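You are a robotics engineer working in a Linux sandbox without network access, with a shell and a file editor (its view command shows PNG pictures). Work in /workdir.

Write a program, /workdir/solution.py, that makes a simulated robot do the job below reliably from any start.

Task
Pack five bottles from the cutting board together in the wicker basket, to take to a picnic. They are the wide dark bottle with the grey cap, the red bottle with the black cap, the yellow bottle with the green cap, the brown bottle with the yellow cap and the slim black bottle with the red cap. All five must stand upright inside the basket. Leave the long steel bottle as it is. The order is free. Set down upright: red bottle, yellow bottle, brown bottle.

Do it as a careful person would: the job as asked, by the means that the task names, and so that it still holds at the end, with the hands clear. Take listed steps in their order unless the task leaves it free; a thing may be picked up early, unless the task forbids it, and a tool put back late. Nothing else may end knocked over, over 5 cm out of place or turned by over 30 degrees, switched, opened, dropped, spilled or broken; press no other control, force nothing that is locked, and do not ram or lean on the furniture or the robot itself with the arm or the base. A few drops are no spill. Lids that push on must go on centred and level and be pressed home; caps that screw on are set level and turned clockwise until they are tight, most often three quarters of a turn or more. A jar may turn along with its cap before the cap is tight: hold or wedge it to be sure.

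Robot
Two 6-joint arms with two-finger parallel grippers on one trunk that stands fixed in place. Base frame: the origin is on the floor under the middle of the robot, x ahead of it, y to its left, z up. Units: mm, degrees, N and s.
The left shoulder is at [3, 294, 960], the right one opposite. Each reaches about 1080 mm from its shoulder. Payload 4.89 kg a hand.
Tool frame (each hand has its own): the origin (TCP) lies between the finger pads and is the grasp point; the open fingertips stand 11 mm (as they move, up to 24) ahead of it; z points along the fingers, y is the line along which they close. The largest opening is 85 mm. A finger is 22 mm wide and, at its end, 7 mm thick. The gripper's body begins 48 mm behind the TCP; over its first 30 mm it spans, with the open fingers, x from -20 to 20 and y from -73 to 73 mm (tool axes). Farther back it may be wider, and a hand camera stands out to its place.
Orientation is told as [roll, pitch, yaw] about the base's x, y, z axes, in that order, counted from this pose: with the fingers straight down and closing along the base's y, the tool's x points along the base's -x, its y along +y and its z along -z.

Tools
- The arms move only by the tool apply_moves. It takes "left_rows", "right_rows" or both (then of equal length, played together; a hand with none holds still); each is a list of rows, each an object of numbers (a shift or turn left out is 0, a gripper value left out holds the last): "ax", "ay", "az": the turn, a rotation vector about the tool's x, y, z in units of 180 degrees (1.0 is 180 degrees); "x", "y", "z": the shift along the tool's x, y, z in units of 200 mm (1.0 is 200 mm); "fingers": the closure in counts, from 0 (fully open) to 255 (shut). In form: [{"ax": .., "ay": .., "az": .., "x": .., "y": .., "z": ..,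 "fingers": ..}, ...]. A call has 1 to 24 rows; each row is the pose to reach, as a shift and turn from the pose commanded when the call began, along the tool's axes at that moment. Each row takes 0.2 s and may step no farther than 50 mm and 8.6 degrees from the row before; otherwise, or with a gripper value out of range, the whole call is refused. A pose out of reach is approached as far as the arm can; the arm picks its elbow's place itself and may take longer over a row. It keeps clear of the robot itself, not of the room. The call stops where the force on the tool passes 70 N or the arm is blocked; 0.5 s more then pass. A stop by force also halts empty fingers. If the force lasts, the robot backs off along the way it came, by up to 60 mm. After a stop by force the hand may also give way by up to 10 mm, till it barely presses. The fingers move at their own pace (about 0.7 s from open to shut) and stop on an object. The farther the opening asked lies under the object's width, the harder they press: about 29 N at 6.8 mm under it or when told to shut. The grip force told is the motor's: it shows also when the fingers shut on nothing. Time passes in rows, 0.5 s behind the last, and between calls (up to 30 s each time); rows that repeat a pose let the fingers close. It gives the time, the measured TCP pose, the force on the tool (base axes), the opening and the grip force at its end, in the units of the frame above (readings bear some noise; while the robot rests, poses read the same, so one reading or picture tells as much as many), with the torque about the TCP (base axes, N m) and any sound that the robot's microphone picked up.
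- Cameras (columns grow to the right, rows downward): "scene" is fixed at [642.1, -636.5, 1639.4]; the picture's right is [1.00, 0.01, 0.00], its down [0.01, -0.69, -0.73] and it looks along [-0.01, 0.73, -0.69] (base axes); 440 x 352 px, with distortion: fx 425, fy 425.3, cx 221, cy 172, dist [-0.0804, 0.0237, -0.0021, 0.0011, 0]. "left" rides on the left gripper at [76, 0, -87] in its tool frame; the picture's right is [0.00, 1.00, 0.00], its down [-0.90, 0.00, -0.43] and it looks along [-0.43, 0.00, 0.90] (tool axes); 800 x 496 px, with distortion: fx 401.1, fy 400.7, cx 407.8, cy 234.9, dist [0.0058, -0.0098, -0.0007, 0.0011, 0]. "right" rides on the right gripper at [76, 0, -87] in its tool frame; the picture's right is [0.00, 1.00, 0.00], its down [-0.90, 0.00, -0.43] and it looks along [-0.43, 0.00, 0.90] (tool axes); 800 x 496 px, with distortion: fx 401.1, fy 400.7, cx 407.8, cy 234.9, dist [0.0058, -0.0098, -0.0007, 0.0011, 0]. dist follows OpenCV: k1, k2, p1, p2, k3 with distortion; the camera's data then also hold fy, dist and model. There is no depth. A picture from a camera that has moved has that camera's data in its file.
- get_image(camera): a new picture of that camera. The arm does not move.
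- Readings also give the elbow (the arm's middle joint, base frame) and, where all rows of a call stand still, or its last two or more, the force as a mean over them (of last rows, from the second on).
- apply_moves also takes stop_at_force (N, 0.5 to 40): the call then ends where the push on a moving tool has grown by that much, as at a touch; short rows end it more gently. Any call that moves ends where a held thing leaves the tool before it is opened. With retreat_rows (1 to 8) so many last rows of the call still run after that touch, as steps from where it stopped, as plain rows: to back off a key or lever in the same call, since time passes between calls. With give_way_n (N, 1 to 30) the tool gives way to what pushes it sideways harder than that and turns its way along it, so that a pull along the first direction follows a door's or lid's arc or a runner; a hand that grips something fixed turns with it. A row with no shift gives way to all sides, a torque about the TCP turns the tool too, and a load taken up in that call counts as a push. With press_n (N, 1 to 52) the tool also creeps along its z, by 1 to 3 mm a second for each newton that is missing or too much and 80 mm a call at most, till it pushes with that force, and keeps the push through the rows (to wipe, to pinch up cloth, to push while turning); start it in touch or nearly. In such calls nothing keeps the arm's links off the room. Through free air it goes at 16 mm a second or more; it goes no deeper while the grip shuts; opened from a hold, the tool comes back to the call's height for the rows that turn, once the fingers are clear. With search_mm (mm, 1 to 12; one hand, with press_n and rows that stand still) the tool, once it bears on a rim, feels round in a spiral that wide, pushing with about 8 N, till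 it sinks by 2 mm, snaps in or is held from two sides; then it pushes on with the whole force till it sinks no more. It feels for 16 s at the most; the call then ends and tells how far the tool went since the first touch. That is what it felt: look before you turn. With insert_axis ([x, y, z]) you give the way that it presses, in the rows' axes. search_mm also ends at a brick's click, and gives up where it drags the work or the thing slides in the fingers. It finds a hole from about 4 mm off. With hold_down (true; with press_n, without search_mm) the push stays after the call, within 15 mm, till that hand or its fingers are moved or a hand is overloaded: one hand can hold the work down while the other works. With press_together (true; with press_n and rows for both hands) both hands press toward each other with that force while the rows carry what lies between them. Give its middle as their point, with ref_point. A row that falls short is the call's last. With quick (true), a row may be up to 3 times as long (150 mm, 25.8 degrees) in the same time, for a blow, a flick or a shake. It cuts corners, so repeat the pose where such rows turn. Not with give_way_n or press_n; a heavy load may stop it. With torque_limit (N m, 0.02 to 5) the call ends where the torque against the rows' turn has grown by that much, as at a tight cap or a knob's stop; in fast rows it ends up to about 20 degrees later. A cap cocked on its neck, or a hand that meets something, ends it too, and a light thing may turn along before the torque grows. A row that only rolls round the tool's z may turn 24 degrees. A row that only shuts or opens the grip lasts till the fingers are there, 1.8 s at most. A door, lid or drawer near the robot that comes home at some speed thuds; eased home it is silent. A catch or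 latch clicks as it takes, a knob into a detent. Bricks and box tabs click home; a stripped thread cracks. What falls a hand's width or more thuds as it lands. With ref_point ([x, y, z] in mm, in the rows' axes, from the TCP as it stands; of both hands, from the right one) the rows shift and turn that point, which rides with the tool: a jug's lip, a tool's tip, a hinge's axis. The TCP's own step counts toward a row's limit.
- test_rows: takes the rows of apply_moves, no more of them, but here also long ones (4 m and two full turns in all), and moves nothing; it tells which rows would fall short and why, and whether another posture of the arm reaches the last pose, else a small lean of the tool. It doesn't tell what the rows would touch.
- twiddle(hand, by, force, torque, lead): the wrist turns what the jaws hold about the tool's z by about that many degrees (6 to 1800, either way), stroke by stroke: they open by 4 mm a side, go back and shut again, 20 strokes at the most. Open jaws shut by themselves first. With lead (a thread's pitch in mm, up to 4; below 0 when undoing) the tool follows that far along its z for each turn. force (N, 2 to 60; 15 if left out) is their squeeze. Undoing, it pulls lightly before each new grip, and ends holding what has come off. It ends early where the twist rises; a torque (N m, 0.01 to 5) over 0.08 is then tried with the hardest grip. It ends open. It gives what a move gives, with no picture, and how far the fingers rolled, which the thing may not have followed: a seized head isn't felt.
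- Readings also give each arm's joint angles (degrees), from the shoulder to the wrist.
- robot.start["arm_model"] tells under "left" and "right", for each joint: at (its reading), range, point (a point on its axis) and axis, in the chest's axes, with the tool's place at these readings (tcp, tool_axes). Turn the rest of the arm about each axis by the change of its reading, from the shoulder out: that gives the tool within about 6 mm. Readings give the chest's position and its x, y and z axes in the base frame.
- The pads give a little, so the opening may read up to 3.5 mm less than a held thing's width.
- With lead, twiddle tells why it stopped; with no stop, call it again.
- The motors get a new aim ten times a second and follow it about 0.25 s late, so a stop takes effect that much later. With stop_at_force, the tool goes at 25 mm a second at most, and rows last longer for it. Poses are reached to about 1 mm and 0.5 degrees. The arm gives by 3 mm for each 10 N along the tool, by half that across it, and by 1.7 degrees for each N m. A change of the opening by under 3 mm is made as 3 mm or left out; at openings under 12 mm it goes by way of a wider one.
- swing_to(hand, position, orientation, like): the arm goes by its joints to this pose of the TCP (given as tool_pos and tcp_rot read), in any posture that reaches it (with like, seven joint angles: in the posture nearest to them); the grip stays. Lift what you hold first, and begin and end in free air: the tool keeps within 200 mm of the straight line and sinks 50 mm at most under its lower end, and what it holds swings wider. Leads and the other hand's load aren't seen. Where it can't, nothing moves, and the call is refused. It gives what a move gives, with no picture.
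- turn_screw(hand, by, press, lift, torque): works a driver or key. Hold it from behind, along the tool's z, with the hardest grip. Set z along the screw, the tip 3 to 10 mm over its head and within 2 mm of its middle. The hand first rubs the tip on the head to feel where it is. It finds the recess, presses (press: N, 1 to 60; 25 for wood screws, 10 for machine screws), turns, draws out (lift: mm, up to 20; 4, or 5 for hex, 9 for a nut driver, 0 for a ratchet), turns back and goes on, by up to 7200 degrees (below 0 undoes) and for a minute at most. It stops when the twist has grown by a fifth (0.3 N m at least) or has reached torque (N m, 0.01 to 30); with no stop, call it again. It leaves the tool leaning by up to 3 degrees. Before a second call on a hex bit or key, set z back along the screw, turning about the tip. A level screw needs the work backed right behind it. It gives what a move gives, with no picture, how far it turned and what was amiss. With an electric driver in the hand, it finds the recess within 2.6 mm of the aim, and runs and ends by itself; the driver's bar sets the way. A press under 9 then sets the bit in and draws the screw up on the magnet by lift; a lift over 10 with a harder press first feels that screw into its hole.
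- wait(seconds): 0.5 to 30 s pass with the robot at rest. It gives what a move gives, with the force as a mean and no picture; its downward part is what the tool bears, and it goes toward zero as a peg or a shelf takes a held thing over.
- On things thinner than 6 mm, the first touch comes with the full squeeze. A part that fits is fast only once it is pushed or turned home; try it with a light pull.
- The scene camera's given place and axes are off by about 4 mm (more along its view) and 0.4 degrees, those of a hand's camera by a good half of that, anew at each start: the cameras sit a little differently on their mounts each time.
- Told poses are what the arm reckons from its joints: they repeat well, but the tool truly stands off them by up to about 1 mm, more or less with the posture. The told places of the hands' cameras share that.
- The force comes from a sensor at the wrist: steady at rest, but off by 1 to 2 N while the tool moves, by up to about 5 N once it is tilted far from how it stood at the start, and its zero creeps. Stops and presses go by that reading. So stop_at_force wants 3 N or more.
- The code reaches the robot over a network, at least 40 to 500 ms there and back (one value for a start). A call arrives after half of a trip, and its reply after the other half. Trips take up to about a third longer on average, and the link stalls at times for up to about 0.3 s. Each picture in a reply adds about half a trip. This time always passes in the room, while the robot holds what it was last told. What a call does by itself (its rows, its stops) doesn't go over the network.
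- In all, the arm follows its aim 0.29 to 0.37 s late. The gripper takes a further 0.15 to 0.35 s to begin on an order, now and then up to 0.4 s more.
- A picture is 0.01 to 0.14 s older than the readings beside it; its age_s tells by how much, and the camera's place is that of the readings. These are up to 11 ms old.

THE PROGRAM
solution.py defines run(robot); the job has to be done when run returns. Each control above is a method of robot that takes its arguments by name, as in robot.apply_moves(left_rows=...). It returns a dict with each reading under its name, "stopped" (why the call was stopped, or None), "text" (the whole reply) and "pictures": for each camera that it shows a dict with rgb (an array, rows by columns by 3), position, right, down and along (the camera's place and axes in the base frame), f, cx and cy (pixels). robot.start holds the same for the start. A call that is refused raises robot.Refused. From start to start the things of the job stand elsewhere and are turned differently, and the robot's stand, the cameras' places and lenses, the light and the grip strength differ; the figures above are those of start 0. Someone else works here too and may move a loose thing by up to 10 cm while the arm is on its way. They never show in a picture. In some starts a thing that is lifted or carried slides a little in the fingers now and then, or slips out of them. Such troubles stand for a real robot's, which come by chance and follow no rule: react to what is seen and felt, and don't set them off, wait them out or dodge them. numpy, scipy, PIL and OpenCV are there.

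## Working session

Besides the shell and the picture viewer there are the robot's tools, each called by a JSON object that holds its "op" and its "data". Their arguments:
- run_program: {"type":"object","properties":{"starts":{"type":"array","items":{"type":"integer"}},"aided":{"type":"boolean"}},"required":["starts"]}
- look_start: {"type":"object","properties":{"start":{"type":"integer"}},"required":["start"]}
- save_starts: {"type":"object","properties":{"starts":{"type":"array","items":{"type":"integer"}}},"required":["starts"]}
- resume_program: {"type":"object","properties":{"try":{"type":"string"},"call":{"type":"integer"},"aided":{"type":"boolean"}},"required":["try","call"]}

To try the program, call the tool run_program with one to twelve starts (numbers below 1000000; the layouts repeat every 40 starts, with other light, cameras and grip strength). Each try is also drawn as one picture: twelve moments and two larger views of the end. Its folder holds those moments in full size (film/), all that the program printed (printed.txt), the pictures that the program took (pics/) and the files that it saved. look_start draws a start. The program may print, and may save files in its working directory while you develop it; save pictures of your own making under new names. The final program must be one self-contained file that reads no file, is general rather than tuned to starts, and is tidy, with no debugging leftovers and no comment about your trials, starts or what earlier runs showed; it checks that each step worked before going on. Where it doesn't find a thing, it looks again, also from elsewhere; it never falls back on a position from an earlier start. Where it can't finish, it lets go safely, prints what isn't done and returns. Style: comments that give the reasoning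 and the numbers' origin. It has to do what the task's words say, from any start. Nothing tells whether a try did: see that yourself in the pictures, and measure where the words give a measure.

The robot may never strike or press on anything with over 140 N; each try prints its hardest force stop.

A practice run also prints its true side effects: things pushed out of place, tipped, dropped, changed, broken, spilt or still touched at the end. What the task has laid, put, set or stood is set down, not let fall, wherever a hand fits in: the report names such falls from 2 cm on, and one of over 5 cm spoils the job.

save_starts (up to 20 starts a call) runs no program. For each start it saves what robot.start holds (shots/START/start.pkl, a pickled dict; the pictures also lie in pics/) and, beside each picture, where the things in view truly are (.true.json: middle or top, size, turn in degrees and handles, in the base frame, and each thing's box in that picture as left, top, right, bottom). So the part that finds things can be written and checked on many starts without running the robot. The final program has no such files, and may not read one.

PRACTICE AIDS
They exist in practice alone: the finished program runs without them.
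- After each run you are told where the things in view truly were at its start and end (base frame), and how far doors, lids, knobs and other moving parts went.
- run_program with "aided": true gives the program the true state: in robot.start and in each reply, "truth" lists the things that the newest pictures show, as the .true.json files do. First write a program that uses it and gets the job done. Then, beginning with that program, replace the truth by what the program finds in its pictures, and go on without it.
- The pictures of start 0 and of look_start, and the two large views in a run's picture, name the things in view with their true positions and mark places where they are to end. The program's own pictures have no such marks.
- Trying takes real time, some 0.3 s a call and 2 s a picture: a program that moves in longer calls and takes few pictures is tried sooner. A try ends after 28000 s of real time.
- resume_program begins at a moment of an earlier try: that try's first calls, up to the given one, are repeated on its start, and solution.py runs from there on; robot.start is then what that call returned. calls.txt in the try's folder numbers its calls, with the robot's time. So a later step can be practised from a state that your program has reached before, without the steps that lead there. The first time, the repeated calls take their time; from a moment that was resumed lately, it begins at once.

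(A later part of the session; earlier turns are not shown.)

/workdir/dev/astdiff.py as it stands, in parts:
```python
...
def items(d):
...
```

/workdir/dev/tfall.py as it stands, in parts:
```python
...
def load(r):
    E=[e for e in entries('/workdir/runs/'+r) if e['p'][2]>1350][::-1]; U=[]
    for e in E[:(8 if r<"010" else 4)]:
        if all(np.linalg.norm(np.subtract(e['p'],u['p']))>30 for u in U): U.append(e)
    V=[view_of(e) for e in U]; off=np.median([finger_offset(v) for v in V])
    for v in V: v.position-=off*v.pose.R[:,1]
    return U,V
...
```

{"op": "run_program", "data": {"starts": [20,21,22,23,24,25,26,27,28,29], "aided": false}}

```text
start 20: the program ran to its end; ended at 306 s after 129 calls; force stops 0; side effects: none; picture: runs/024_start20/film.png
truly, at the start (base frame, mm): greens bottle middle [829.0, -105.0, 1005.0], turned -161.0 degrees; woven basket top [680.0, -140.0, 939.0], turned -90.0 degrees; hot sauce bottle middle [800.0, -17.0, 1009.0], turned 179.0 degrees; lemon juice bottle middle [634.0, 22.0, 1004.0], turned -114.0 degrees; sesame oil bottle middle [776.0, 95.0, 1009.0], turned -175.0 degrees; soy sauce bottle middle [894.0, 94.0, 1023.0], turned 26.0 degrees; woven basket middle [680.0, -140.0, 984.0], turned -90.0 degrees; freezer door middle [475.0, 494.0, 1319.0], turned to 0.0 degrees (shut 0.0, open 115.0); greens bottle cap middle [829.0, -105.0, 1072.0], turned -161.0 degrees; cutting board middle [810.0, -58.0, 926.0], turned -90.0 degrees
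truly, at the end (base frame, mm): greens bottle middle [657.0, -163.0, 1011.0], turned -171.0 degrees; hot sauce bottle middle [715.0, -135.0, 1014.0], turned 159.0 degrees; lemon juice bottle middle [712.0, -82.0, 1009.0], turned -84.0 degrees; sesame oil bottle middle [711.0, -200.0, 1014.0], turned -145.0 degrees; soy sauce bottle middle [651.0, -86.0, 1029.0], turned 26.0 degrees; greens bottle cap middle [657.0, -163.0, 1078.0], turned -171.0 degrees; freezer door middle [475.0, 494.0, 1319.0], turned to 0.0 degrees (shut 0.0, open 115.0); woven basket middle [680.0, -140.0, 984.0], turned -90.0 degrees
truly, parts that move: freezer door turns from 0 (shut) to 115 (open) degrees: 0 at the start, 0 to 0 on the way, 0 at the end; faucet spout turns from 0 (shut) to 95 (open) degrees: 0 at the start, 0 to 0 on the way, 0 at the end; faucet lever turns from 0 (shut) to 32 (open) degrees: -0 at the start, -0 to -0 on the way, -0 at the end
All five bottles stand in the basket.

start 21: the program ran to its end; ended at 408 s after 177 calls; force stops 0; side effects: none; picture: runs/024_start21/film.png
truly, at the start (base frame, mm): greens bottle middle [836.0, -61.0, 1005.0], turned -126.0 degrees; woven basket top [680.0, -90.0, 939.0], turned -90.0 degrees; hot sauce bottle middle [631.0, 60.0, 1009.0], turned -3.0 degrees; lemon juice bottle middle [855.0, 88.0, 1004.0], turned 15.0 degrees; sesame oil bottle middle [652.0, 166.0, 1009.0], turned 102.0 degrees; soy sauce bottle middle [750.0, 50.0, 1024.0], turned -90.0 degrees; woven basket middle [680.0, -90.0, 984.0], turned -90.0 degrees; greens bottle cap middle [837.0, -61.0, 1072.0], turned -126.0 degrees; sweetener box middle [614.0, -595.0, 992.0], turned -98.0 degrees; freezer door middle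 [475.0, 544.0, 1319.0], turned to 0.0 degrees (shut 0.0, open 115.0); cutting board middle [810.0, -8.0, 926.0], turned -90.0 degrees
truly, at the end (base frame, mm): greens bottle middle [703.0, -54.0, 1011.0], turned -133.0 degrees; woven basket top [680.0, -90.0, 939.0], turned -90.0 degrees; hot sauce bottle middle [640.0, -28.0, 1014.0], turned 67.0 degrees; lemon juice bottle middle [650.0, -147.0, 1009.0], turned 5.0 degrees; sesame oil bottle middle [645.0, -91.0, 1014.0], turned 122.0 degrees; soy sauce bottle middle [708.0, -133.0, 1029.0], turned -80.0 degrees; greens bottle cap middle [703.0, -54.0, 1078.0], turned -133.0 degrees; freezer door middle [475.0, 544.0, 1319.0], turned to 0.0 degrees (shut 0.0, open 115.0); woven basket middle [680.0, -90.0, 984.0], turned -90.0 degrees
truly, parts that move: freezer door turns from 0 (shut) to 115 (open) degrees: 0 at the start, 0 to 0 on the way, 0 at the end; faucet lever turns from 0 (shut) to 32 (open) degrees: -0 at the start, -0 to -0 on the way, -0 at the end; faucet spout turns from 0 (shut) to 95 (open) degrees: 0 at the start, 0 to 0 on the way, 0 at the end
Looking again: the wide dark bottle slipped out of the fingers.
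Looking again: the wide dark bottle slipped out of the fingers.
All five bottles stand in the basket.

start 22: the program ran to its end; ended at 300 s after 126 calls; force stops 0; side effects: none; picture: runs/024_start22/film.png
truly, at the start (base frame, mm): greens bottle middle [807.0, -195.0, 1005.0], turned -89.0 degrees; woven basket top [680.0, -140.0, 939.0], turned -90.0 degrees; hot sauce bottle middle [677.0, 1.0, 1009.0], turned -76.0 degrees; lemon juice bottle middle [645.0, 95.0, 1004.0], turned -90.0 degrees; sesame oil bottle middle [864.0, -26.0, 1009.0], turned -31.0 degrees; soy sauce bottle middle [836.0, 110.0, 1024.0], turned 153.0 degrees; woven basket middle [680.0, -140.0, 984.0], turned -90.0 degrees; freezer door middle [475.0, 494.0, 1319.0], turned to 0.0 degrees (shut 0.0, open 115.0); greens bottle cap middle [808.0, -195.0, 1072.0], turned -89.0 degrees
truly, at the end (base frame, mm): greens bottle middle [702.0, -104.0, 1011.0], turned -99.0 degrees; hot sauce bottle middle [640.0, -75.0, 1014.0], turned -6.0 degrees; lemon juice bottle middle [651.0, -195.0, 1009.0], turned -110.0 degrees; sesame oil bottle middle [644.0, -138.0, 1014.0], turned 9.0 degrees; soy sauce bottle middle [709.0, -174.0, 1029.0], turned 172.0 degrees; greens bottle cap middle [702.0, -104.0, 1078.0], turned -99.0 degrees; freezer door middle [475.0, 494.0, 1319.0], turned to 0.0 degrees (shut 0.0, open 115.0); woven basket middle [680.0, -140.0, 984.0], turned -90.0 degrees
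truly, parts that move: freezer door turns from 0 (shut) to 115 (open) degrees: 0 at the start, 0 to 0 on the way, 0 at the end; faucet spout turns from 0 (shut) to 95 (open) degrees: 0 at the start, 0 to 0 on the way, 0 at the end; faucet lever turns from 0 (shut) to 32 (open) degrees: -0 at the start, -0 to -0 on the way, -0 at the end
All five bottles stand in the basket.

start 23: the program ran to its end; ended at 322 s after 129 calls; force stops 0; side effects: none; picture: runs/024_start23/film.png
truly, at the start (base frame, mm): greens bottle middle [890.0, -74.0, 1005.0], turned -123.0 degrees; woven basket top [730.0, -40.0, 939.0], turned -90.0 degrees; hot sauce bottle middle [877.0, 114.0, 1009.0], turned -77.0 degrees; lemon juice bottle middle [740.0, 179.0, 1004.0], turned 0.0 degrees; sesame oil bottle middle [754.0, 104.0, 1009.0], turned -42.0 degrees; soy sauce bottle middle [891.0, 191.0, 1024.0], turned -17.0 degrees; freezer door middle [525.0, 594.0, 1319.0], turned to 0.0 degrees (shut 0.0, open 115.0); woven basket middle [730.0, -40.0, 984.0], turned -90.0 degrees
truly, at the end (base frame, mm): greens bottle middle [750.0, -75.0, 1011.0], turned -143.0 degrees; woven basket top [730.0, -40.0, 939.0], turned -90.0 degrees; hot sauce bottle middle [691.0, -101.0, 1014.0], turned -87.0 degrees; lemon juice bottle middle [697.0, 19.0, 1009.0], turned -50.0 degrees; sesame oil bottle middle [696.0, -37.0, 1014.0], turned 18.0 degrees; soy sauce bottle middle [760.0, 3.0, 1029.0], turned -26.0 degrees; greens bottle cap middle [750.0, -75.0, 1078.0], turned -143.0 degrees; woven basket middle [730.0, -40.0, 984.0], turned -90.0 degrees; freezer door middle [525.0, 594.0, 1319.0], turned to 0.0 degrees (shut 0.0, open 115.0)
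truly, parts that move: freezer door turns from 0 (shut) to 115 (open) degrees: 0 at the start, 0 to 0 on the way, 0 at the end; faucet spout turns from 0 (shut) to 95 (open) degrees: 0 at the start, 0 to 0 on the way, 0 at the end; faucet lever turns from 0 (shut) to 32 (open) degrees: -0 at the start, -0 to -0 on the way, -0 at the end
All five bottles stand in the basket.

start 24: the program ran to its end; ended at 324 s after 132 calls; force stops 0; side effects: none; picture: runs/024_start24/film.png
truly, at the start (base frame, mm): greens bottle middle [844.0, -161.0, 1005.0], turned -19.0 degrees; woven basket top [680.0, -90.0, 939.0], turned -90.0 degrees; hot sauce bottle middle [715.0, 126.0, 1009.0], turned 94.0 degrees; lemon juice bottle middle [645.0, 145.0, 1004.0], turned -90.0 degrees; sesame oil bottle middle [856.0, -6.0, 1009.0], turned -19.0 degrees; soy sauce bottle middle [867.0, 155.0, 1024.0], turned 160.0 degrees; woven basket middle [680.0, -90.0, 984.0], turned -90.0 degrees; greens bottle cap middle [845.0, -161.0, 1072.0], turned -19.0 degrees; freezer door middle [475.0, 544.0, 1319.0], turned to 0.0 degrees (shut 0.0, open 115.0); cutting board middle [810.0, -8.0, 926.0], turned -90.0 degrees
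truly, at the end (base frame, mm): greens bottle middle [697.0, -64.0, 1011.0], turned -29.0 degrees; hot sauce bottle middle [645.0, -91.0, 1014.0], turned 14.0 degrees; lemon juice bottle middle [652.0, -140.0, 1009.0], turned -50.0 degrees; sesame oil bottle middle [642.0, -29.0, 1014.0], turned 51.0 degrees; soy sauce bottle middle [710.0, -141.0, 1029.0], turned 140.0 degrees; greens bottle cap middle [697.0, -64.0, 1078.0], turned -29.0 degrees; freezer door middle [475.0, 544.0, 1319.0], turned to 0.0 degrees (shut 0.0, open 115.0); woven basket middle [680.0, -90.0, 984.0], turned -90.0 degrees
truly, parts that move: freezer door turns from 0 (shut) to 115 (open) degrees: 0 at the start, 0 to 0 on the way, 0 at the end; faucet spout turns from 0 (shut) to 95 (open) degrees: 0 at the start, 0 to 0 on the way, 0 at the end; faucet lever turns from 0 (shut) to 32 (open) degrees: -0 at the start, -0 to -0 on the way, -0 at the end
All five bottles stand in the basket.

start 25: the program ran to its end; ended at 340 s after 129 calls; force stops 0; side effects: none; picture: runs/024_start25/film.png
truly, at the start (base frame, mm): greens bottle middle [879.0, -160.0, 1005.0], turned 139.0 degrees; hot sauce bottle middle [712.0, 20.0, 1009.0], turned 21.0 degrees; lemon juice bottle middle [704.0, 109.0, 1004.0], turned 15.0 degrees; sesame oil bottle middle [828.0, 99.0, 1009.0], turned 171.0 degrees; soy sauce bottle middle [896.0, -31.0, 1024.0], turned 2.0 degrees; woven basket middle [730.0, -140.0, 984.0], turned -90.0 degrees; freezer door middle [525.0, 494.0, 1319.0], turned to 0.0 degrees (shut 0.0, open 115.0); greens bottle cap middle [879.0, -160.0, 1072.0], turned 139.0 degrees; sweetener box middle [664.0, -645.0, 992.0], turned -98.0 degrees
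truly, at the end (base frame, mm): greens bottle middle [752.0, -110.0, 1011.0], turned 138.0 degrees; hot sauce bottle middle [693.0, -80.0, 1014.0], turned 91.0 degrees; lemon juice bottle middle [703.0, -198.0, 1009.0], turned 55.0 degrees; sesame oil bottle middle [695.0, -143.0, 1014.0], turned 151.0 degrees; soy sauce bottle middle [760.0, -183.0, 1029.0], turned 23.0 degrees; greens bottle cap middle [752.0, -110.0, 1078.0], turned 138.0 degrees; freezer door middle [525.0, 494.0, 1319.0], turned to 0.0 degrees (shut 0.0, open 115.0); woven basket middle [730.0, -140.0, 984.0], turned -90.0 degrees
truly, parts that move: freezer door turns from 0 (shut) to 115 (open) degrees: 0 at the start, 0 to 0 on the way, 0 at the end; faucet lever turns from 0 (shut) to 32 (open) degrees: -0 at the start, -0 to -0 on the way, -0 at the end; faucet spout turns from 0 (shut) to 95 (open) degrees: 0 at the start, 0 to 0 on the way, 0 at the end
All five bottles stand in the basket.

start 26: the program ran to its end; ended at 10 s after 7 calls; force stops 3, the hardest at 104 N; side effects: none; picture: runs/024_start26/film.png
truly, at the start (base frame, mm): greens bottle middle [537.0, -691.0, 1005.0], turned 137.0 degrees; woven basket top [453.0, -580.0, 939.0], turned -135.0 degrees; hot sauce bottle middle [579.0, -455.0, 1009.0], turned -151.0 degrees; lemon juice bottle middle [610.0, -385.0, 1004.0], turned 62.0 degrees; sesame oil bottle middle [722.0, -483.0, 1009.0], turned -132.0 degrees; soy sauce bottle middle [694.0, -598.0, 1024.0], turned 170.0 degrees; woven basket middle [453.0, -580.0, 984.0], turned -135.0 degrees; greens bottle cap middle [537.0, -691.0, 1072.0], turned 137.0 degrees; freezer door middle [756.0, 14.0, 1319.0], turned to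 0.0 degrees (shut 0.0, open 115.0)
truly, at the end (base frame, mm): greens bottle middle [537.0, -691.0, 1005.0], turned 137.0 degrees; woven basket top [453.0, -580.0, 939.0], turned -135.0 degrees; hot sauce bottle middle [579.0, -455.0, 1009.0], turned -151.0 degrees; lemon juice bottle middle [610.0, -385.0, 1004.0], turned 62.0 degrees; sesame oil bottle middle [722.0, -483.0, 1009.0], turned -132.0 degrees; soy sauce bottle middle [694.0, -598.0, 1024.0], turned 170.0 degrees; freezer door middle [756.0, 14.0, 1319.0], turned to 0.0 degrees (shut 0.0, open 115.0)
truly, parts that move: freezer door turns from 0 (shut) to 115 (open) degrees: 0 at the start, 0 to 0 on the way, 0 at the end
Stopping: the cutting board is not to be seen.
Not packed: wide dark bottle, slim black bottle, yellow bottle, brown bottle, red bottle.

start 27: the program ran to its end; ended at 367 s after 153 calls; force stops 0; side effects: none; picture: runs/024_start27/film.png
truly, at the start (base frame, mm): greens bottle middle [814.0, -174.0, 1005.0], turned -87.0 degrees; woven basket top [680.0, -90.0, 939.0], turned -90.0 degrees; hot sauce bottle middle [834.0, 76.0, 1009.0], turned -13.0 degrees; lemon juice bottle middle [638.0, 124.0, 1004.0], turned 99.0 degrees; sesame oil bottle middle [719.0, 144.0, 1009.0], turned 19.0 degrees; soy sauce bottle middle [928.0, 138.0, 1023.0], turned 44.0 degrees; sweetener box middle [614.0, -595.0, 992.0], turned -98.0 degrees; freezer door middle [475.0, 544.0, 1319.0], turned to 0.0 degrees (shut 0.0, open 115.0); kitchen timer dial middle [452.0, -911.0, 953.0], turned to 0.0 degrees (shut 0.0, open 330.0); kitchen timer middle [452.0, -910.0, 927.0], turned -90.0 degrees; woven basket middle [680.0, -90.0, 984.0], turned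 -90.0 degrees; pasta server middle [704.0, -744.0, 996.0], turned -88.0 degrees; dish soap spray bottle middle [525.0, -953.0, 1056.0], turned -152.0 degrees
truly, at the end (base frame, mm): greens bottle middle [704.0, -62.0, 1011.0], turned -97.0 degrees; hot sauce bottle middle [646.0, -93.0, 1014.0], turned -33.0 degrees; lemon juice bottle middle [649.0, -145.0, 1009.0], turned 129.0 degrees; sesame oil bottle middle [644.0, -32.0, 1014.0], turned 99.0 degrees; soy sauce bottle middle [709.0, -137.0, 1029.0], turned 54.0 degrees; greens bottle cap middle [704.0, -62.0, 1078.0], turned -97.0 degrees; freezer door middle [475.0, 544.0, 1319.0], turned to 0.0 degrees (shut 0.0, open 115.0); woven basket middle [680.0, -90.0, 984.0], turned -90.0 degrees
truly, parts that move: freezer door turns from 0 (shut) to 115 (open) degrees: 0 at the start, 0 to 0 on the way, 0 at the end; kitchen timer dial turns from 0 (shut) to 330 (open) degrees: 0 at the start, 0 to 0 on the way, 0 at the end; faucet lever turns from 0 (shut) to 32 (open) degrees: -0 at the start, -0 to -0 on the way, -0 at the end; faucet spout turns from 0 (shut) to 95 (open) degrees: 0 at the start, 0 to 0 on the way, 0 at the end; disposal switch turns from 0 (shut) to 44 (open) degrees: -0 at the start, -0 to -0 on the way, -0 at the end
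Looking again: the basket is no longer where it was.
All five bottles stand in the basket.

start 28: the program ran to its end; ended at 323 s after 129 calls; force stops 0; side effects: none; picture: runs/024_start28/film.png
truly, at the start (base frame, mm): greens bottle middle [855.0, -33.0, 1005.0], turned 9.0 degrees; woven basket top [680.0, -40.0, 939.0], turned -90.0 degrees; hot sauce bottle middle [845.0, 184.0, 1009.0], turned 133.0 degrees; lemon juice bottle middle [645.0, 195.0, 1004.0], turned -90.0 degrees; sesame oil bottle middle [722.0, 193.0, 1009.0], turned -162.0 degrees; soy sauce bottle middle [836.0, 73.0, 1024.0], turned -166.0 degrees; woven basket middle [680.0, -40.0, 984.0], turned -90.0 degrees; freezer door middle [475.0, 594.0, 1319.0], turned to 0.0 degrees (shut 0.0, open 115.0); greens bottle cap middle [856.0, -33.0, 1072.0], turned 9.0 degrees; cutting board middle [810.0, 42.0, 926.0], turned -90.0 degrees
truly, at the end (base frame, mm): greens bottle middle [701.0, -16.0, 1011.0], turned 9.0 degrees; hot sauce bottle middle [641.0, -46.0, 1014.0], turned 123.0 degrees; lemon juice bottle middle [653.0, -101.0, 1009.0], turned -39.0 degrees; sesame oil bottle middle [644.0, 19.0, 1014.0], turned -92.0 degrees; soy sauce bottle middle [710.0, -89.0, 1029.0], turned -145.0 degrees; greens bottle cap middle [701.0, -16.0, 1078.0], turned 9.0 degrees; woven basket middle [680.0, -40.0, 984.0], turned -90.0 degrees; freezer door middle [475.0, 594.0, 1319.0], turned to 0.0 degrees (shut 0.0, open 115.0)
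truly, parts that move: freezer door turns from 0 (shut) to 115 (open) degrees: 0 at the start, 0 to 0 on the way, 0 at the end; faucet lever turns from 0 (shut) to 32 (open) degrees: -0 at the start, -0 to -0 on the way, -0 at the end; faucet spout turns from 0 (shut) to 95 (open) degrees: 0 at the start, 0 to 0 on the way, 0 at the end
All five bottles stand in the basket.

start 29: the program ran to its end; ended at 359 s after 171 calls; force stops 0; side effects: none; picture: runs/024_start29/film.png
truly, at the start (base frame, mm): greens bottle middle [844.0, 44.0, 1005.0], turned 19.0 degrees; woven basket top [680.0, -40.0, 939.0], turned -90.0 degrees; hot sauce bottle middle [863.0, 144.0, 1009.0], turned 49.0 degrees; lemon juice bottle middle [645.0, 195.0, 1004.0], turned -90.0 degrees; sesame oil bottle middle [760.0, 223.0, 1009.0], turned 83.0 degrees; soy sauce bottle middle [651.0, 105.0, 1024.0], turned 97.0 degrees; ice pack block middle [524.0, 534.0, 1214.0], turned -85.0 degrees; woven basket middle [680.0, -40.0, 984.0], turned -90.0 degrees; freezer door middle [475.0, 594.0, 1319.0], turned to 0.0 degrees (shut 0.0, open 115.0); greens bottle cap middle [845.0, 44.0, 1072.0], turned 19.0 degrees
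truly, at the end (base frame, mm): greens bottle middle [702.0, -9.0, 1011.0], turned 79.0 degrees; hot sauce bottle middle [643.0, 22.0, 1014.0], turned 38.0 degrees; lemon juice bottle middle [653.0, -99.0, 1009.0], turned -48.0 degrees; sesame oil bottle middle [644.0, -43.0, 1014.0], turned 77.0 degrees; soy sauce bottle middle [710.0, -81.0, 1029.0], turned 109.0 degrees; greens bottle cap middle [703.0, -9.0, 1078.0], turned 79.0 degrees; woven basket middle [680.0, -40.0, 984.0], turned -90.0 degrees; freezer door middle [475.0, 594.0, 1319.0], turned to 0.0 degrees (shut 0.0, open 115.0)
truly, parts that move: freezer door turns from 0 (shut) to 115 (open) degrees: 0 at the start, 0 to 0 on the way, 0 at the end; disposal switch turns from 0 (shut) to 44 (open) degrees: -0 at the start, -0 to -0 on the way, -0 at the end; faucet lever turns from 0 (shut) to 32 (open) degrees: -0 at the start, -0 to -0 on the way, -0 at the end; faucet spout turns from 0 (shut) to 95 (open) degrees: 0 at the start, 0 to 0 on the way, 0 at the end
Looking again: the wide dark bottle slipped out of the fingers.
All five bottles stand in the basket.
```

View /workdir/runs/024_start26/film.png

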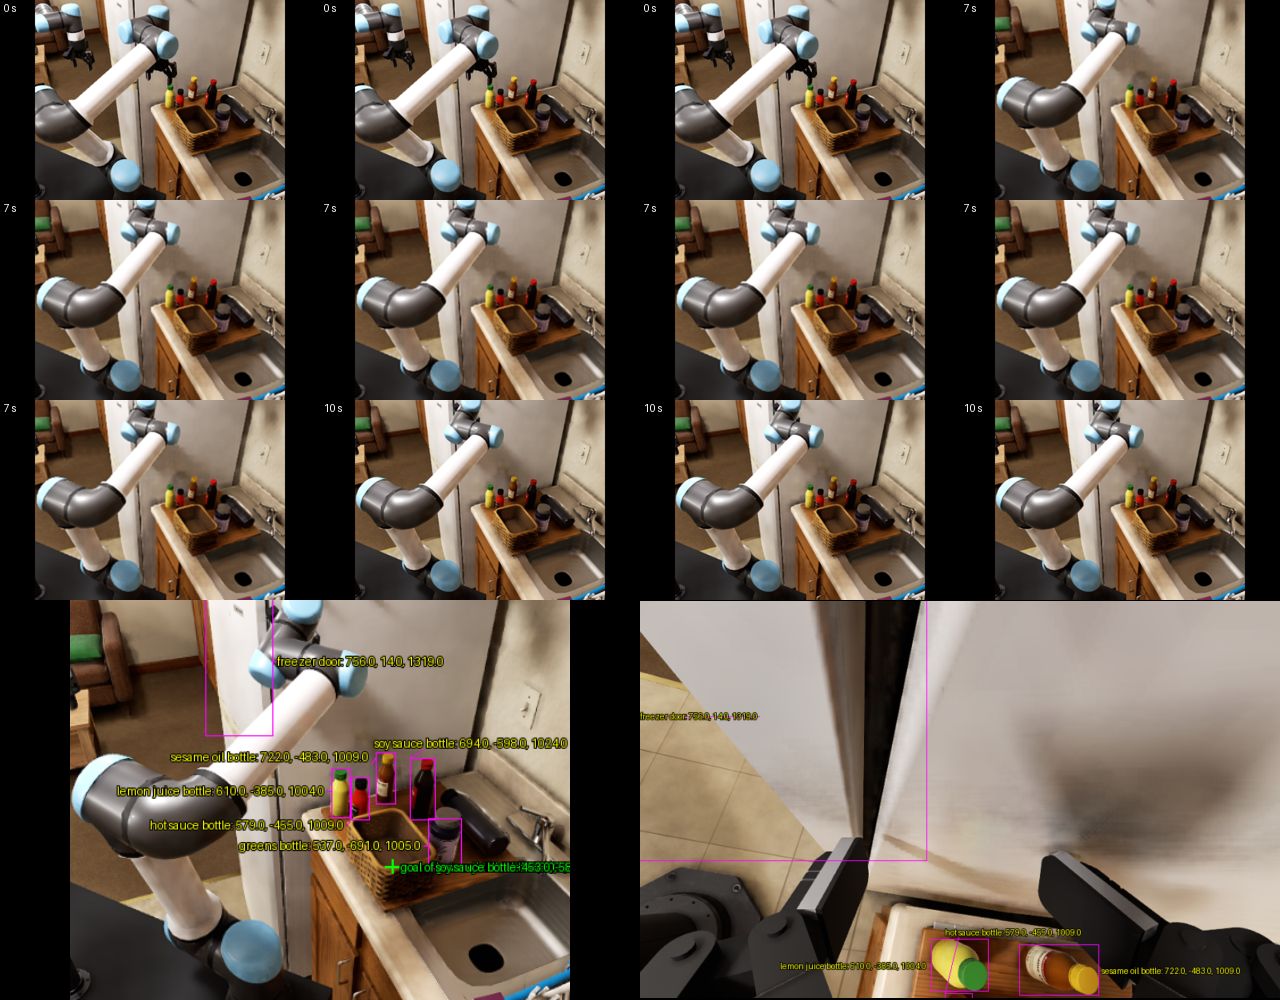

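```bash
cd /workdir && ls runs/024_start26 runs/024_start26/* | head -60; cat runs/024_start26/calls.txt | cut -c1-400; ls; ls dev shots
```

```text
runs/024_start26/calls.txt
runs/024_start26/film.png
runs/024_start26/printed.txt
runs/024_start26/solution.py

runs/024_start26:
calls.txt
film
film.png
pics
printed.txt
solution.py

runs/024_start26/film:
00_0s.png
01_0s.png
02_0s.png
03_7s.png
04_7s.png
05_7s.png
06_7s.png
07_7s.png
08_7s.png
09_10s.png
10_10s.png
11_10s.png

runs/024_start26/pics:
000_left.json
000_left.png
000_right.json
000_right.png
000_scene.json
000_scene.png
004_right.json
004_right.png
006_right.json
006_right.png
008_right.json
008_right.png
1 3.1 s apply_moves
2 6.5 s swing_to
3 6.6 s get_image
4 8.3 s swing_to
5 8.4 s get_image
6 9.5 s swing_to
7 9.6 s get_image
dev
pics
runs
shots
solution.py
src
start0
dev:
R3.npy
S.pkl
aided.py
astdiff.py
build.sh
cache_006_start14.pkl
cache_006_start16.pkl
cache_006_start17.pkl
cache_010_start51.pkl
cache_010_start53.pkl
cache_010_start55.pkl
cache_010_start56.pkl
cache_010_start57.pkl
cache_010_start58.pkl
cache_010_start59.pkl
cache_010_start80.pkl
cache_010_start81.pkl
cache_012_start56.pkl
cache_015_start59.pkl
cam.py
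common.py
conf.py
data.py
dropper.py
ed.py
exp1.py
fuse.pkl
kin.py
last_solution.py
list.py
m0.png
m1.png
m2.png
mont.py
o.png
o2.png
solution_final_v5.py
spy.py
src_v1
src_v2
src_v3
src_v4
stats.py
t1.py
t2.py
t3.py
t4.py
t5.py
t6.py
t7.py
t8.py
t9.py
tbfuse.py
tbfuse2.py
tbfuse3.py
tbmove.py
tbmove2.py
tfall.py
tfall2.py
tmoved.py
tplan.py
tr2.py
tr3.py
tr4.py
tr5.py
tr6.py
tr7.py
tr8.py
trescue.py
trescue2.py
tslide.py
tslide2.py
tslide3.py
tslide4.py
tslide5.py

shots:
0
1
10
11
12
13
14
15
16
17
18
19
2
3
4
5
6
7
8
9
```

{"op": "save_starts", "data": {"starts": [26,66,106,146,20,21,22,23,24,25,27,28,29]}}

```text
shots/26: start.pkl, pics/000_scene.true.json, pics/000_right.true.json, pics/000_left.true.json
shots/66: start.pkl, pics/000_scene.true.json, pics/000_right.true.json, pics/000_left.true.json
shots/106: start.pkl, pics/000_scene.true.json, pics/000_right.true.json, pics/000_left.true.json
shots/146: start.pkl, pics/000_scene.true.json, pics/000_right.true.json, pics/000_left.true.json
shots/20: start.pkl, pics/000_scene.true.json, pics/000_right.true.json, pics/000_left.true.json
shots/21: start.pkl, pics/000_scene.true.json, pics/000_right.true.json, pics/000_left.true.json
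shots/22: start.pkl, pics/000_scene.true.json, pics/000_right.true.json, pics/000_left.true.json
shots/23: start.pkl, pics/000_scene.true.json, pics/000_right.true.json, pics/000_left.true.json
shots/24: start.pkl, pics/000_scene.true.json, pics/000_right.true.json, pics/000_left.true.json
shots/25: start.pkl, pics/000_scene.true.json, pics/000_right.true.json, pics/000_left.true.json
shots/27: start.pkl, pics/000_scene.true.json, pics/000_right.true.json, pics/000_left.true.json
shots/28: start.pkl, pics/000_scene.true.json, pics/000_right.true.json, pics/000_left.true.json
shots/29: start.pkl, pics/000_scene.true.json, pics/000_right.true.json, pics/000_left.true.json
```

```bash
cd /workdir && python - <<'EOF'
import pickle, json, numpy as np, glob
from PIL import Image
for s in list(range(30))+[66,106,146]:
    st=pickle.load(open(f'shots/{s}/start.pkl','rb'))
    t=json.load(open(f'shots/{s}/pics/000_scene.true.json'))
    sc=st['pictures']['scene']
    if s==0: print(st.keys()); print(type(t), (t[:2] if isinstance(t,list) else list(t.items())[:2]))
    things=t if isinstance(t,list) else t.get('things',t)
    b=[x for x in things if 'basket' in str(x.get('name'))]
    print(s, np.round(sc['position']), np.round(sc['along'],2), np.round(st['right_tool_pos']), np.round(st['right_tcp_rot']), np.round(st['left_tool_pos']), [ (x.get('middle'),x.get('turn')) for x in b][:1])
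ims=[]
for s in (26,66,25,27):
    row=[Image.open(f'shots/{s}/pics/000_{c}.png').convert('RGB') for c in ('scene','right','left')]
    row=[r.resize((int(r.width*320/r.height),320)) for r in row]
    im=Image.new('RGB',(sum(r.width for r in row),320)); x=0
    for r in row: im.paste(r,(x,0)); x+=r.width
    ims.append(im)
M=Image.new('RGB',(ims[0].width,320*len(ims)))
for i,im in enumerate(ims): M.paste(im,(0,320*i))
M.save('dev/m0.png')
EOF
```

```text
dict_keys(['stopped', 'text', 'clock', 'left_tool_pos', 'left_tcp_rot', 'left_wrist_force', 'left_ft_torque', 'left_width', 'left_gripper_force', 'left_joint angles', 'left_elbow', 'right_tool_pos', 'right_tcp_rot', 'right_wrist_force', 'right_ft_torque', 'right_width', 'right_gripper_force', 'right_joint angles', 'right_elbow', 'chest position', 'chest axes', 'pictures', 'arm_model'])
<class 'dict'> [('time_s', 0.0), ('things', [{'name': 'greens bottle', 'centre': [837.0, -164.0, 1005.0], 'size': [74.0, 74.0, 143.0], 'yaw': 128.0, 'tilt': 0, 'foot_top_z': [933.0, 1077.0], 'box': [304, 222, 355, 286]}, {'name': 'woven basket', 'top': [680.0, -140.0, 939.0], 'size': [186.0, 136.0], 'yaw': -90.0}, {'name': 'hot sauce bottle', 'centre': [661.0, 85.0, 1009.0], 'size': [44.0, 44.0, 150.0], 'yaw': -96.0, 'tilt': 0, 'foot_top_z': [934.0, 1084.0], 'box': [223, 126, 243, 187]}, {'name': 'lemon juice bottle', 'centre': [732.0, 77.0, 1004.0], 'size': [50.0, 50.0, 140.0], 'yaw': 173.0, 'tilt': 0, 'foot_top_z': [934.0, 1074.0], 'box': [252, 133, 276, 188]}, {'name': 'sesame oil bottle', 'centre': [821.0, 17.0, 1009.0], 'size': [48.0, 48.0, 150.0], 'yaw': -1.0, 'tilt': 0, 'foot_top_z': [934.0, 1084.0], 'box': [293, 147, 321, 210]}, {'name': 'soy sauce bottle', 'centre': [897.0, 103.0, 1023.0], 'size': [56.0, 56.0, 180.0], 'yaw': -96.0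, 'tilt': 0, 'foot_top_z': [933.0, 1114.0], 'box': [320, 111, 352, 184]}, {'name': 'woven basket', 'centre': [680.0, -140.0, 984.0], 'size': [196.0, 146.0, 100.0], 'yaw': -90.0, 'tilt': 0, 'foot_top_z': [934.0, 1034.0], 'box': [200, 187, 292, 306]}, {'name': 'freezer door', 'centre': [475.0, 494.0, 1319.0], 'handles': [[449.0, 652.0, 1107.0]], 'moves': 'turns', 'axis': [0.0, 0.0, 1.0], 'pivot': [475.0, 214.0, 0.0], 'now': 0.0, 'shut_open': [0.0, 115.0], 'box': [133, -14, 166, 100]}])]
0 [ 642. -636. 1639.] [-0.01  0.73 -0.69] [ 428. -205. 1264.] [-0.  0.  0.] [ 364.  135. 1170.] [(None, None)]
1 [ 665. -654. 1537.] [-0.04  0.82 -0.57] [ 529. -185. 1186.] [0. 0. 0.] [ 401.  254. 1244.] [(None, None)]
2 [ 509. -694. 1536.] [ 0.17  0.83 -0.54] [ 496. -262. 1225.] [0. 0. 0.] [ 365.  131. 1264.] [(None, None)]
3 [ 506. -775. 1843.] [ 0.16  0.71 -0.68] [ 373. -616. 1194.] [0. 0. 0.] [ 361.  143. 1219.] [(None, None)]
4 [ 523. -621. 1559.] [ 0.32  0.75 -0.58] [ 522. -204. 1202.] [0. 0. 0.] [ 414.  232. 1211.] [(None, None)]
5 [ 584. -404. 1711.] [ 0.11  0.6  -0.79] [ 452. -144. 1230.] [ 0.  0. -0.] [ 437.  183. 1198.] [(None, None)]
6 [ 618. -423. 1743.] [ 0.02  0.6  -0.8 ] [ 527. -192. 1187.] [ 0.  0. -0.] [ 424.  211. 1251.] [(None, None)]
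7 [ 683. -516. 1765.] [-0.04  0.59 -0.81] [ 507. -239. 1231.] [0. 0. 0.] [ 350.  168. 1237.] [(None, None)]
8 [ 750. -547. 1702.] [-0.16  0.61 -0.78] [ 428. -203. 1247.] [0. 0. 0.] [ 371.  114. 1208.] [(None, None)]
9 [ 680. -518. 1686.] [-0.11  0.64 -0.76] [ 365. -131. 1266.] [ 0. -0.  0.] [ 409.  240. 1196.] [(None, None)]
10 [  311. -1020.  2056.] [ 0.21  0.65 -0.73] [ 379. -596. 1254.] [0. 0. 0.] [ 421.  218. 1194.] [(None, None)]
11 [ 385. -930. 1649.] [ 0.31  0.82 -0.47] [ 380. -590. 1263.] [0. 0. 0.] [ 434.  193. 1188.] [(None, None)]
12 [ 413. -985. 1681.] [ 0.26  0.83 -0.5 ] [ 349. -634. 1257.] [ 0. -0.  0.] [ 424.  214. 1263.] []
13 [ 758. -456. 1696.] [-0.13  0.64 -0.76] [ 529. -188. 1186.] [ 0.  0. -0.] [ 412.  234. 1165.] [(None, None)]
14 [ 538. -804. 1837.] [ 0.2   0.72 -0.67] [ 533. -173. 1164.] [0. 0. 0.] [ 430.  200. 1187.] [(None, None)]
15 [ 526. -470. 1712.] [ 0.14  0.62 -0.77] [ 516. -217. 1216.] [0. 0. 0.] [ 412.  235. 1178.] [(None, None)]
16 [ 567. -563. 1606.] [ 0.24  0.7  -0.67] [ 525. -197. 1174.] [0. 0. 0.] [ 436.  186. 1199.] [(None, None)]
17 [ 285. -586. 1907.] [ 0.42  0.56 -0.71] [ 378. -593. 1222.] [ 0.  0. -0.] [ 485.  281. 1237.] [(None, None)]
18 [ 552. -546. 1749.] [ 0.2   0.6  -0.78] [ 486. -280. 1255.] [ 0.  0. -0.] [ 355.  158. 1214.] [(None, None)]
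19 [ 400. -422. 1699.] [ 0.41  0.55 -0.73] [ 435. -191. 1239.] [ 0. -0.  0.] [ 429.  202. 1170.] [(None, None)]
20 [ 583. -519. 1782.] [ 0.04  0.58 -0.81] [ 508. -237. 1206.] [0. 0. 0.] [ 344.  180. 1246.] [(None, None)]
21 [ 645. -620. 1612.] [-0.01  0.75 -0.66] [ 548. -243. 1204.] [0. 0. 0.] [ 359.  148. 1208.] [(None, None)]
22 [ 693. -618. 1647.] [-0.08  0.71 -0.7 ] [ 435. -190. 1229.] [ 0. -0.  0.] [ 366.  131. 1234.] [(None, None)]
23 [ 616. -556. 1649.] [ 0.02  0.73 -0.68] [ 370. -119. 1268.] [0. 0. 0.] [ 490.  272. 1188.] [(None, None)]
24 [ 858. -498. 1658.] [-0.23  0.64 -0.74] [ 530. -183. 1180.] [0. 0. 0.] [ 422.  216. 1198.] [(None, None)]
25 [ 617. -755. 1549.] [ 0.11  0.83 -0.54] [ 560. -315. 1173.] [0. 0. 0.] [ 447.  159. 1236.] [(None, None)]
26 [-439. -781. 1836.] [ 0.73  0.32 -0.6 ] [ 364. -426. 1267.] [0. 0. 0.] [ 388.   -4. 1219.] [(None, None)]
27 [  57. -841. 2097.] [ 0.37  0.53 -0.76] [ 365. -612. 1240.] [0. 0. 0.] [ 426.  209. 1176.] [(None, None)]
28 [ 806. -429. 1669.] [-0.2   0.62 -0.76] [ 464.  -96. 1172.] [0. 0. 0.] [ 415.  229. 1182.] [(None, None)]
29 [ 484. -427. 1693.] [ 0.31  0.6  -0.74] [ 458. -125. 1183.] [ 0. -0.  0.] [ 390.  269. 1188.] [(None, None)]
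66 [-110. -783. 1604.] [ 0.72  0.34 -0.6 ] [ 376. -460. 1249.] [0. 0. 0.] [ 383.  -61. 1182.] [(None, None)]
106 [-320. -580. 1400.] [ 0.93  0.13 -0.34] [ 438. -536. 1181.] [0. 0. 0.] [ 388.  -19. 1184.] [(None, None)]
146 [  29. -881. 1684.] [ 0.5   0.51 -0.7 ] [ 487. -503. 1177.] [-0.  0.  0.] [ 385.  -43. 1227.] [(None, None)]
```

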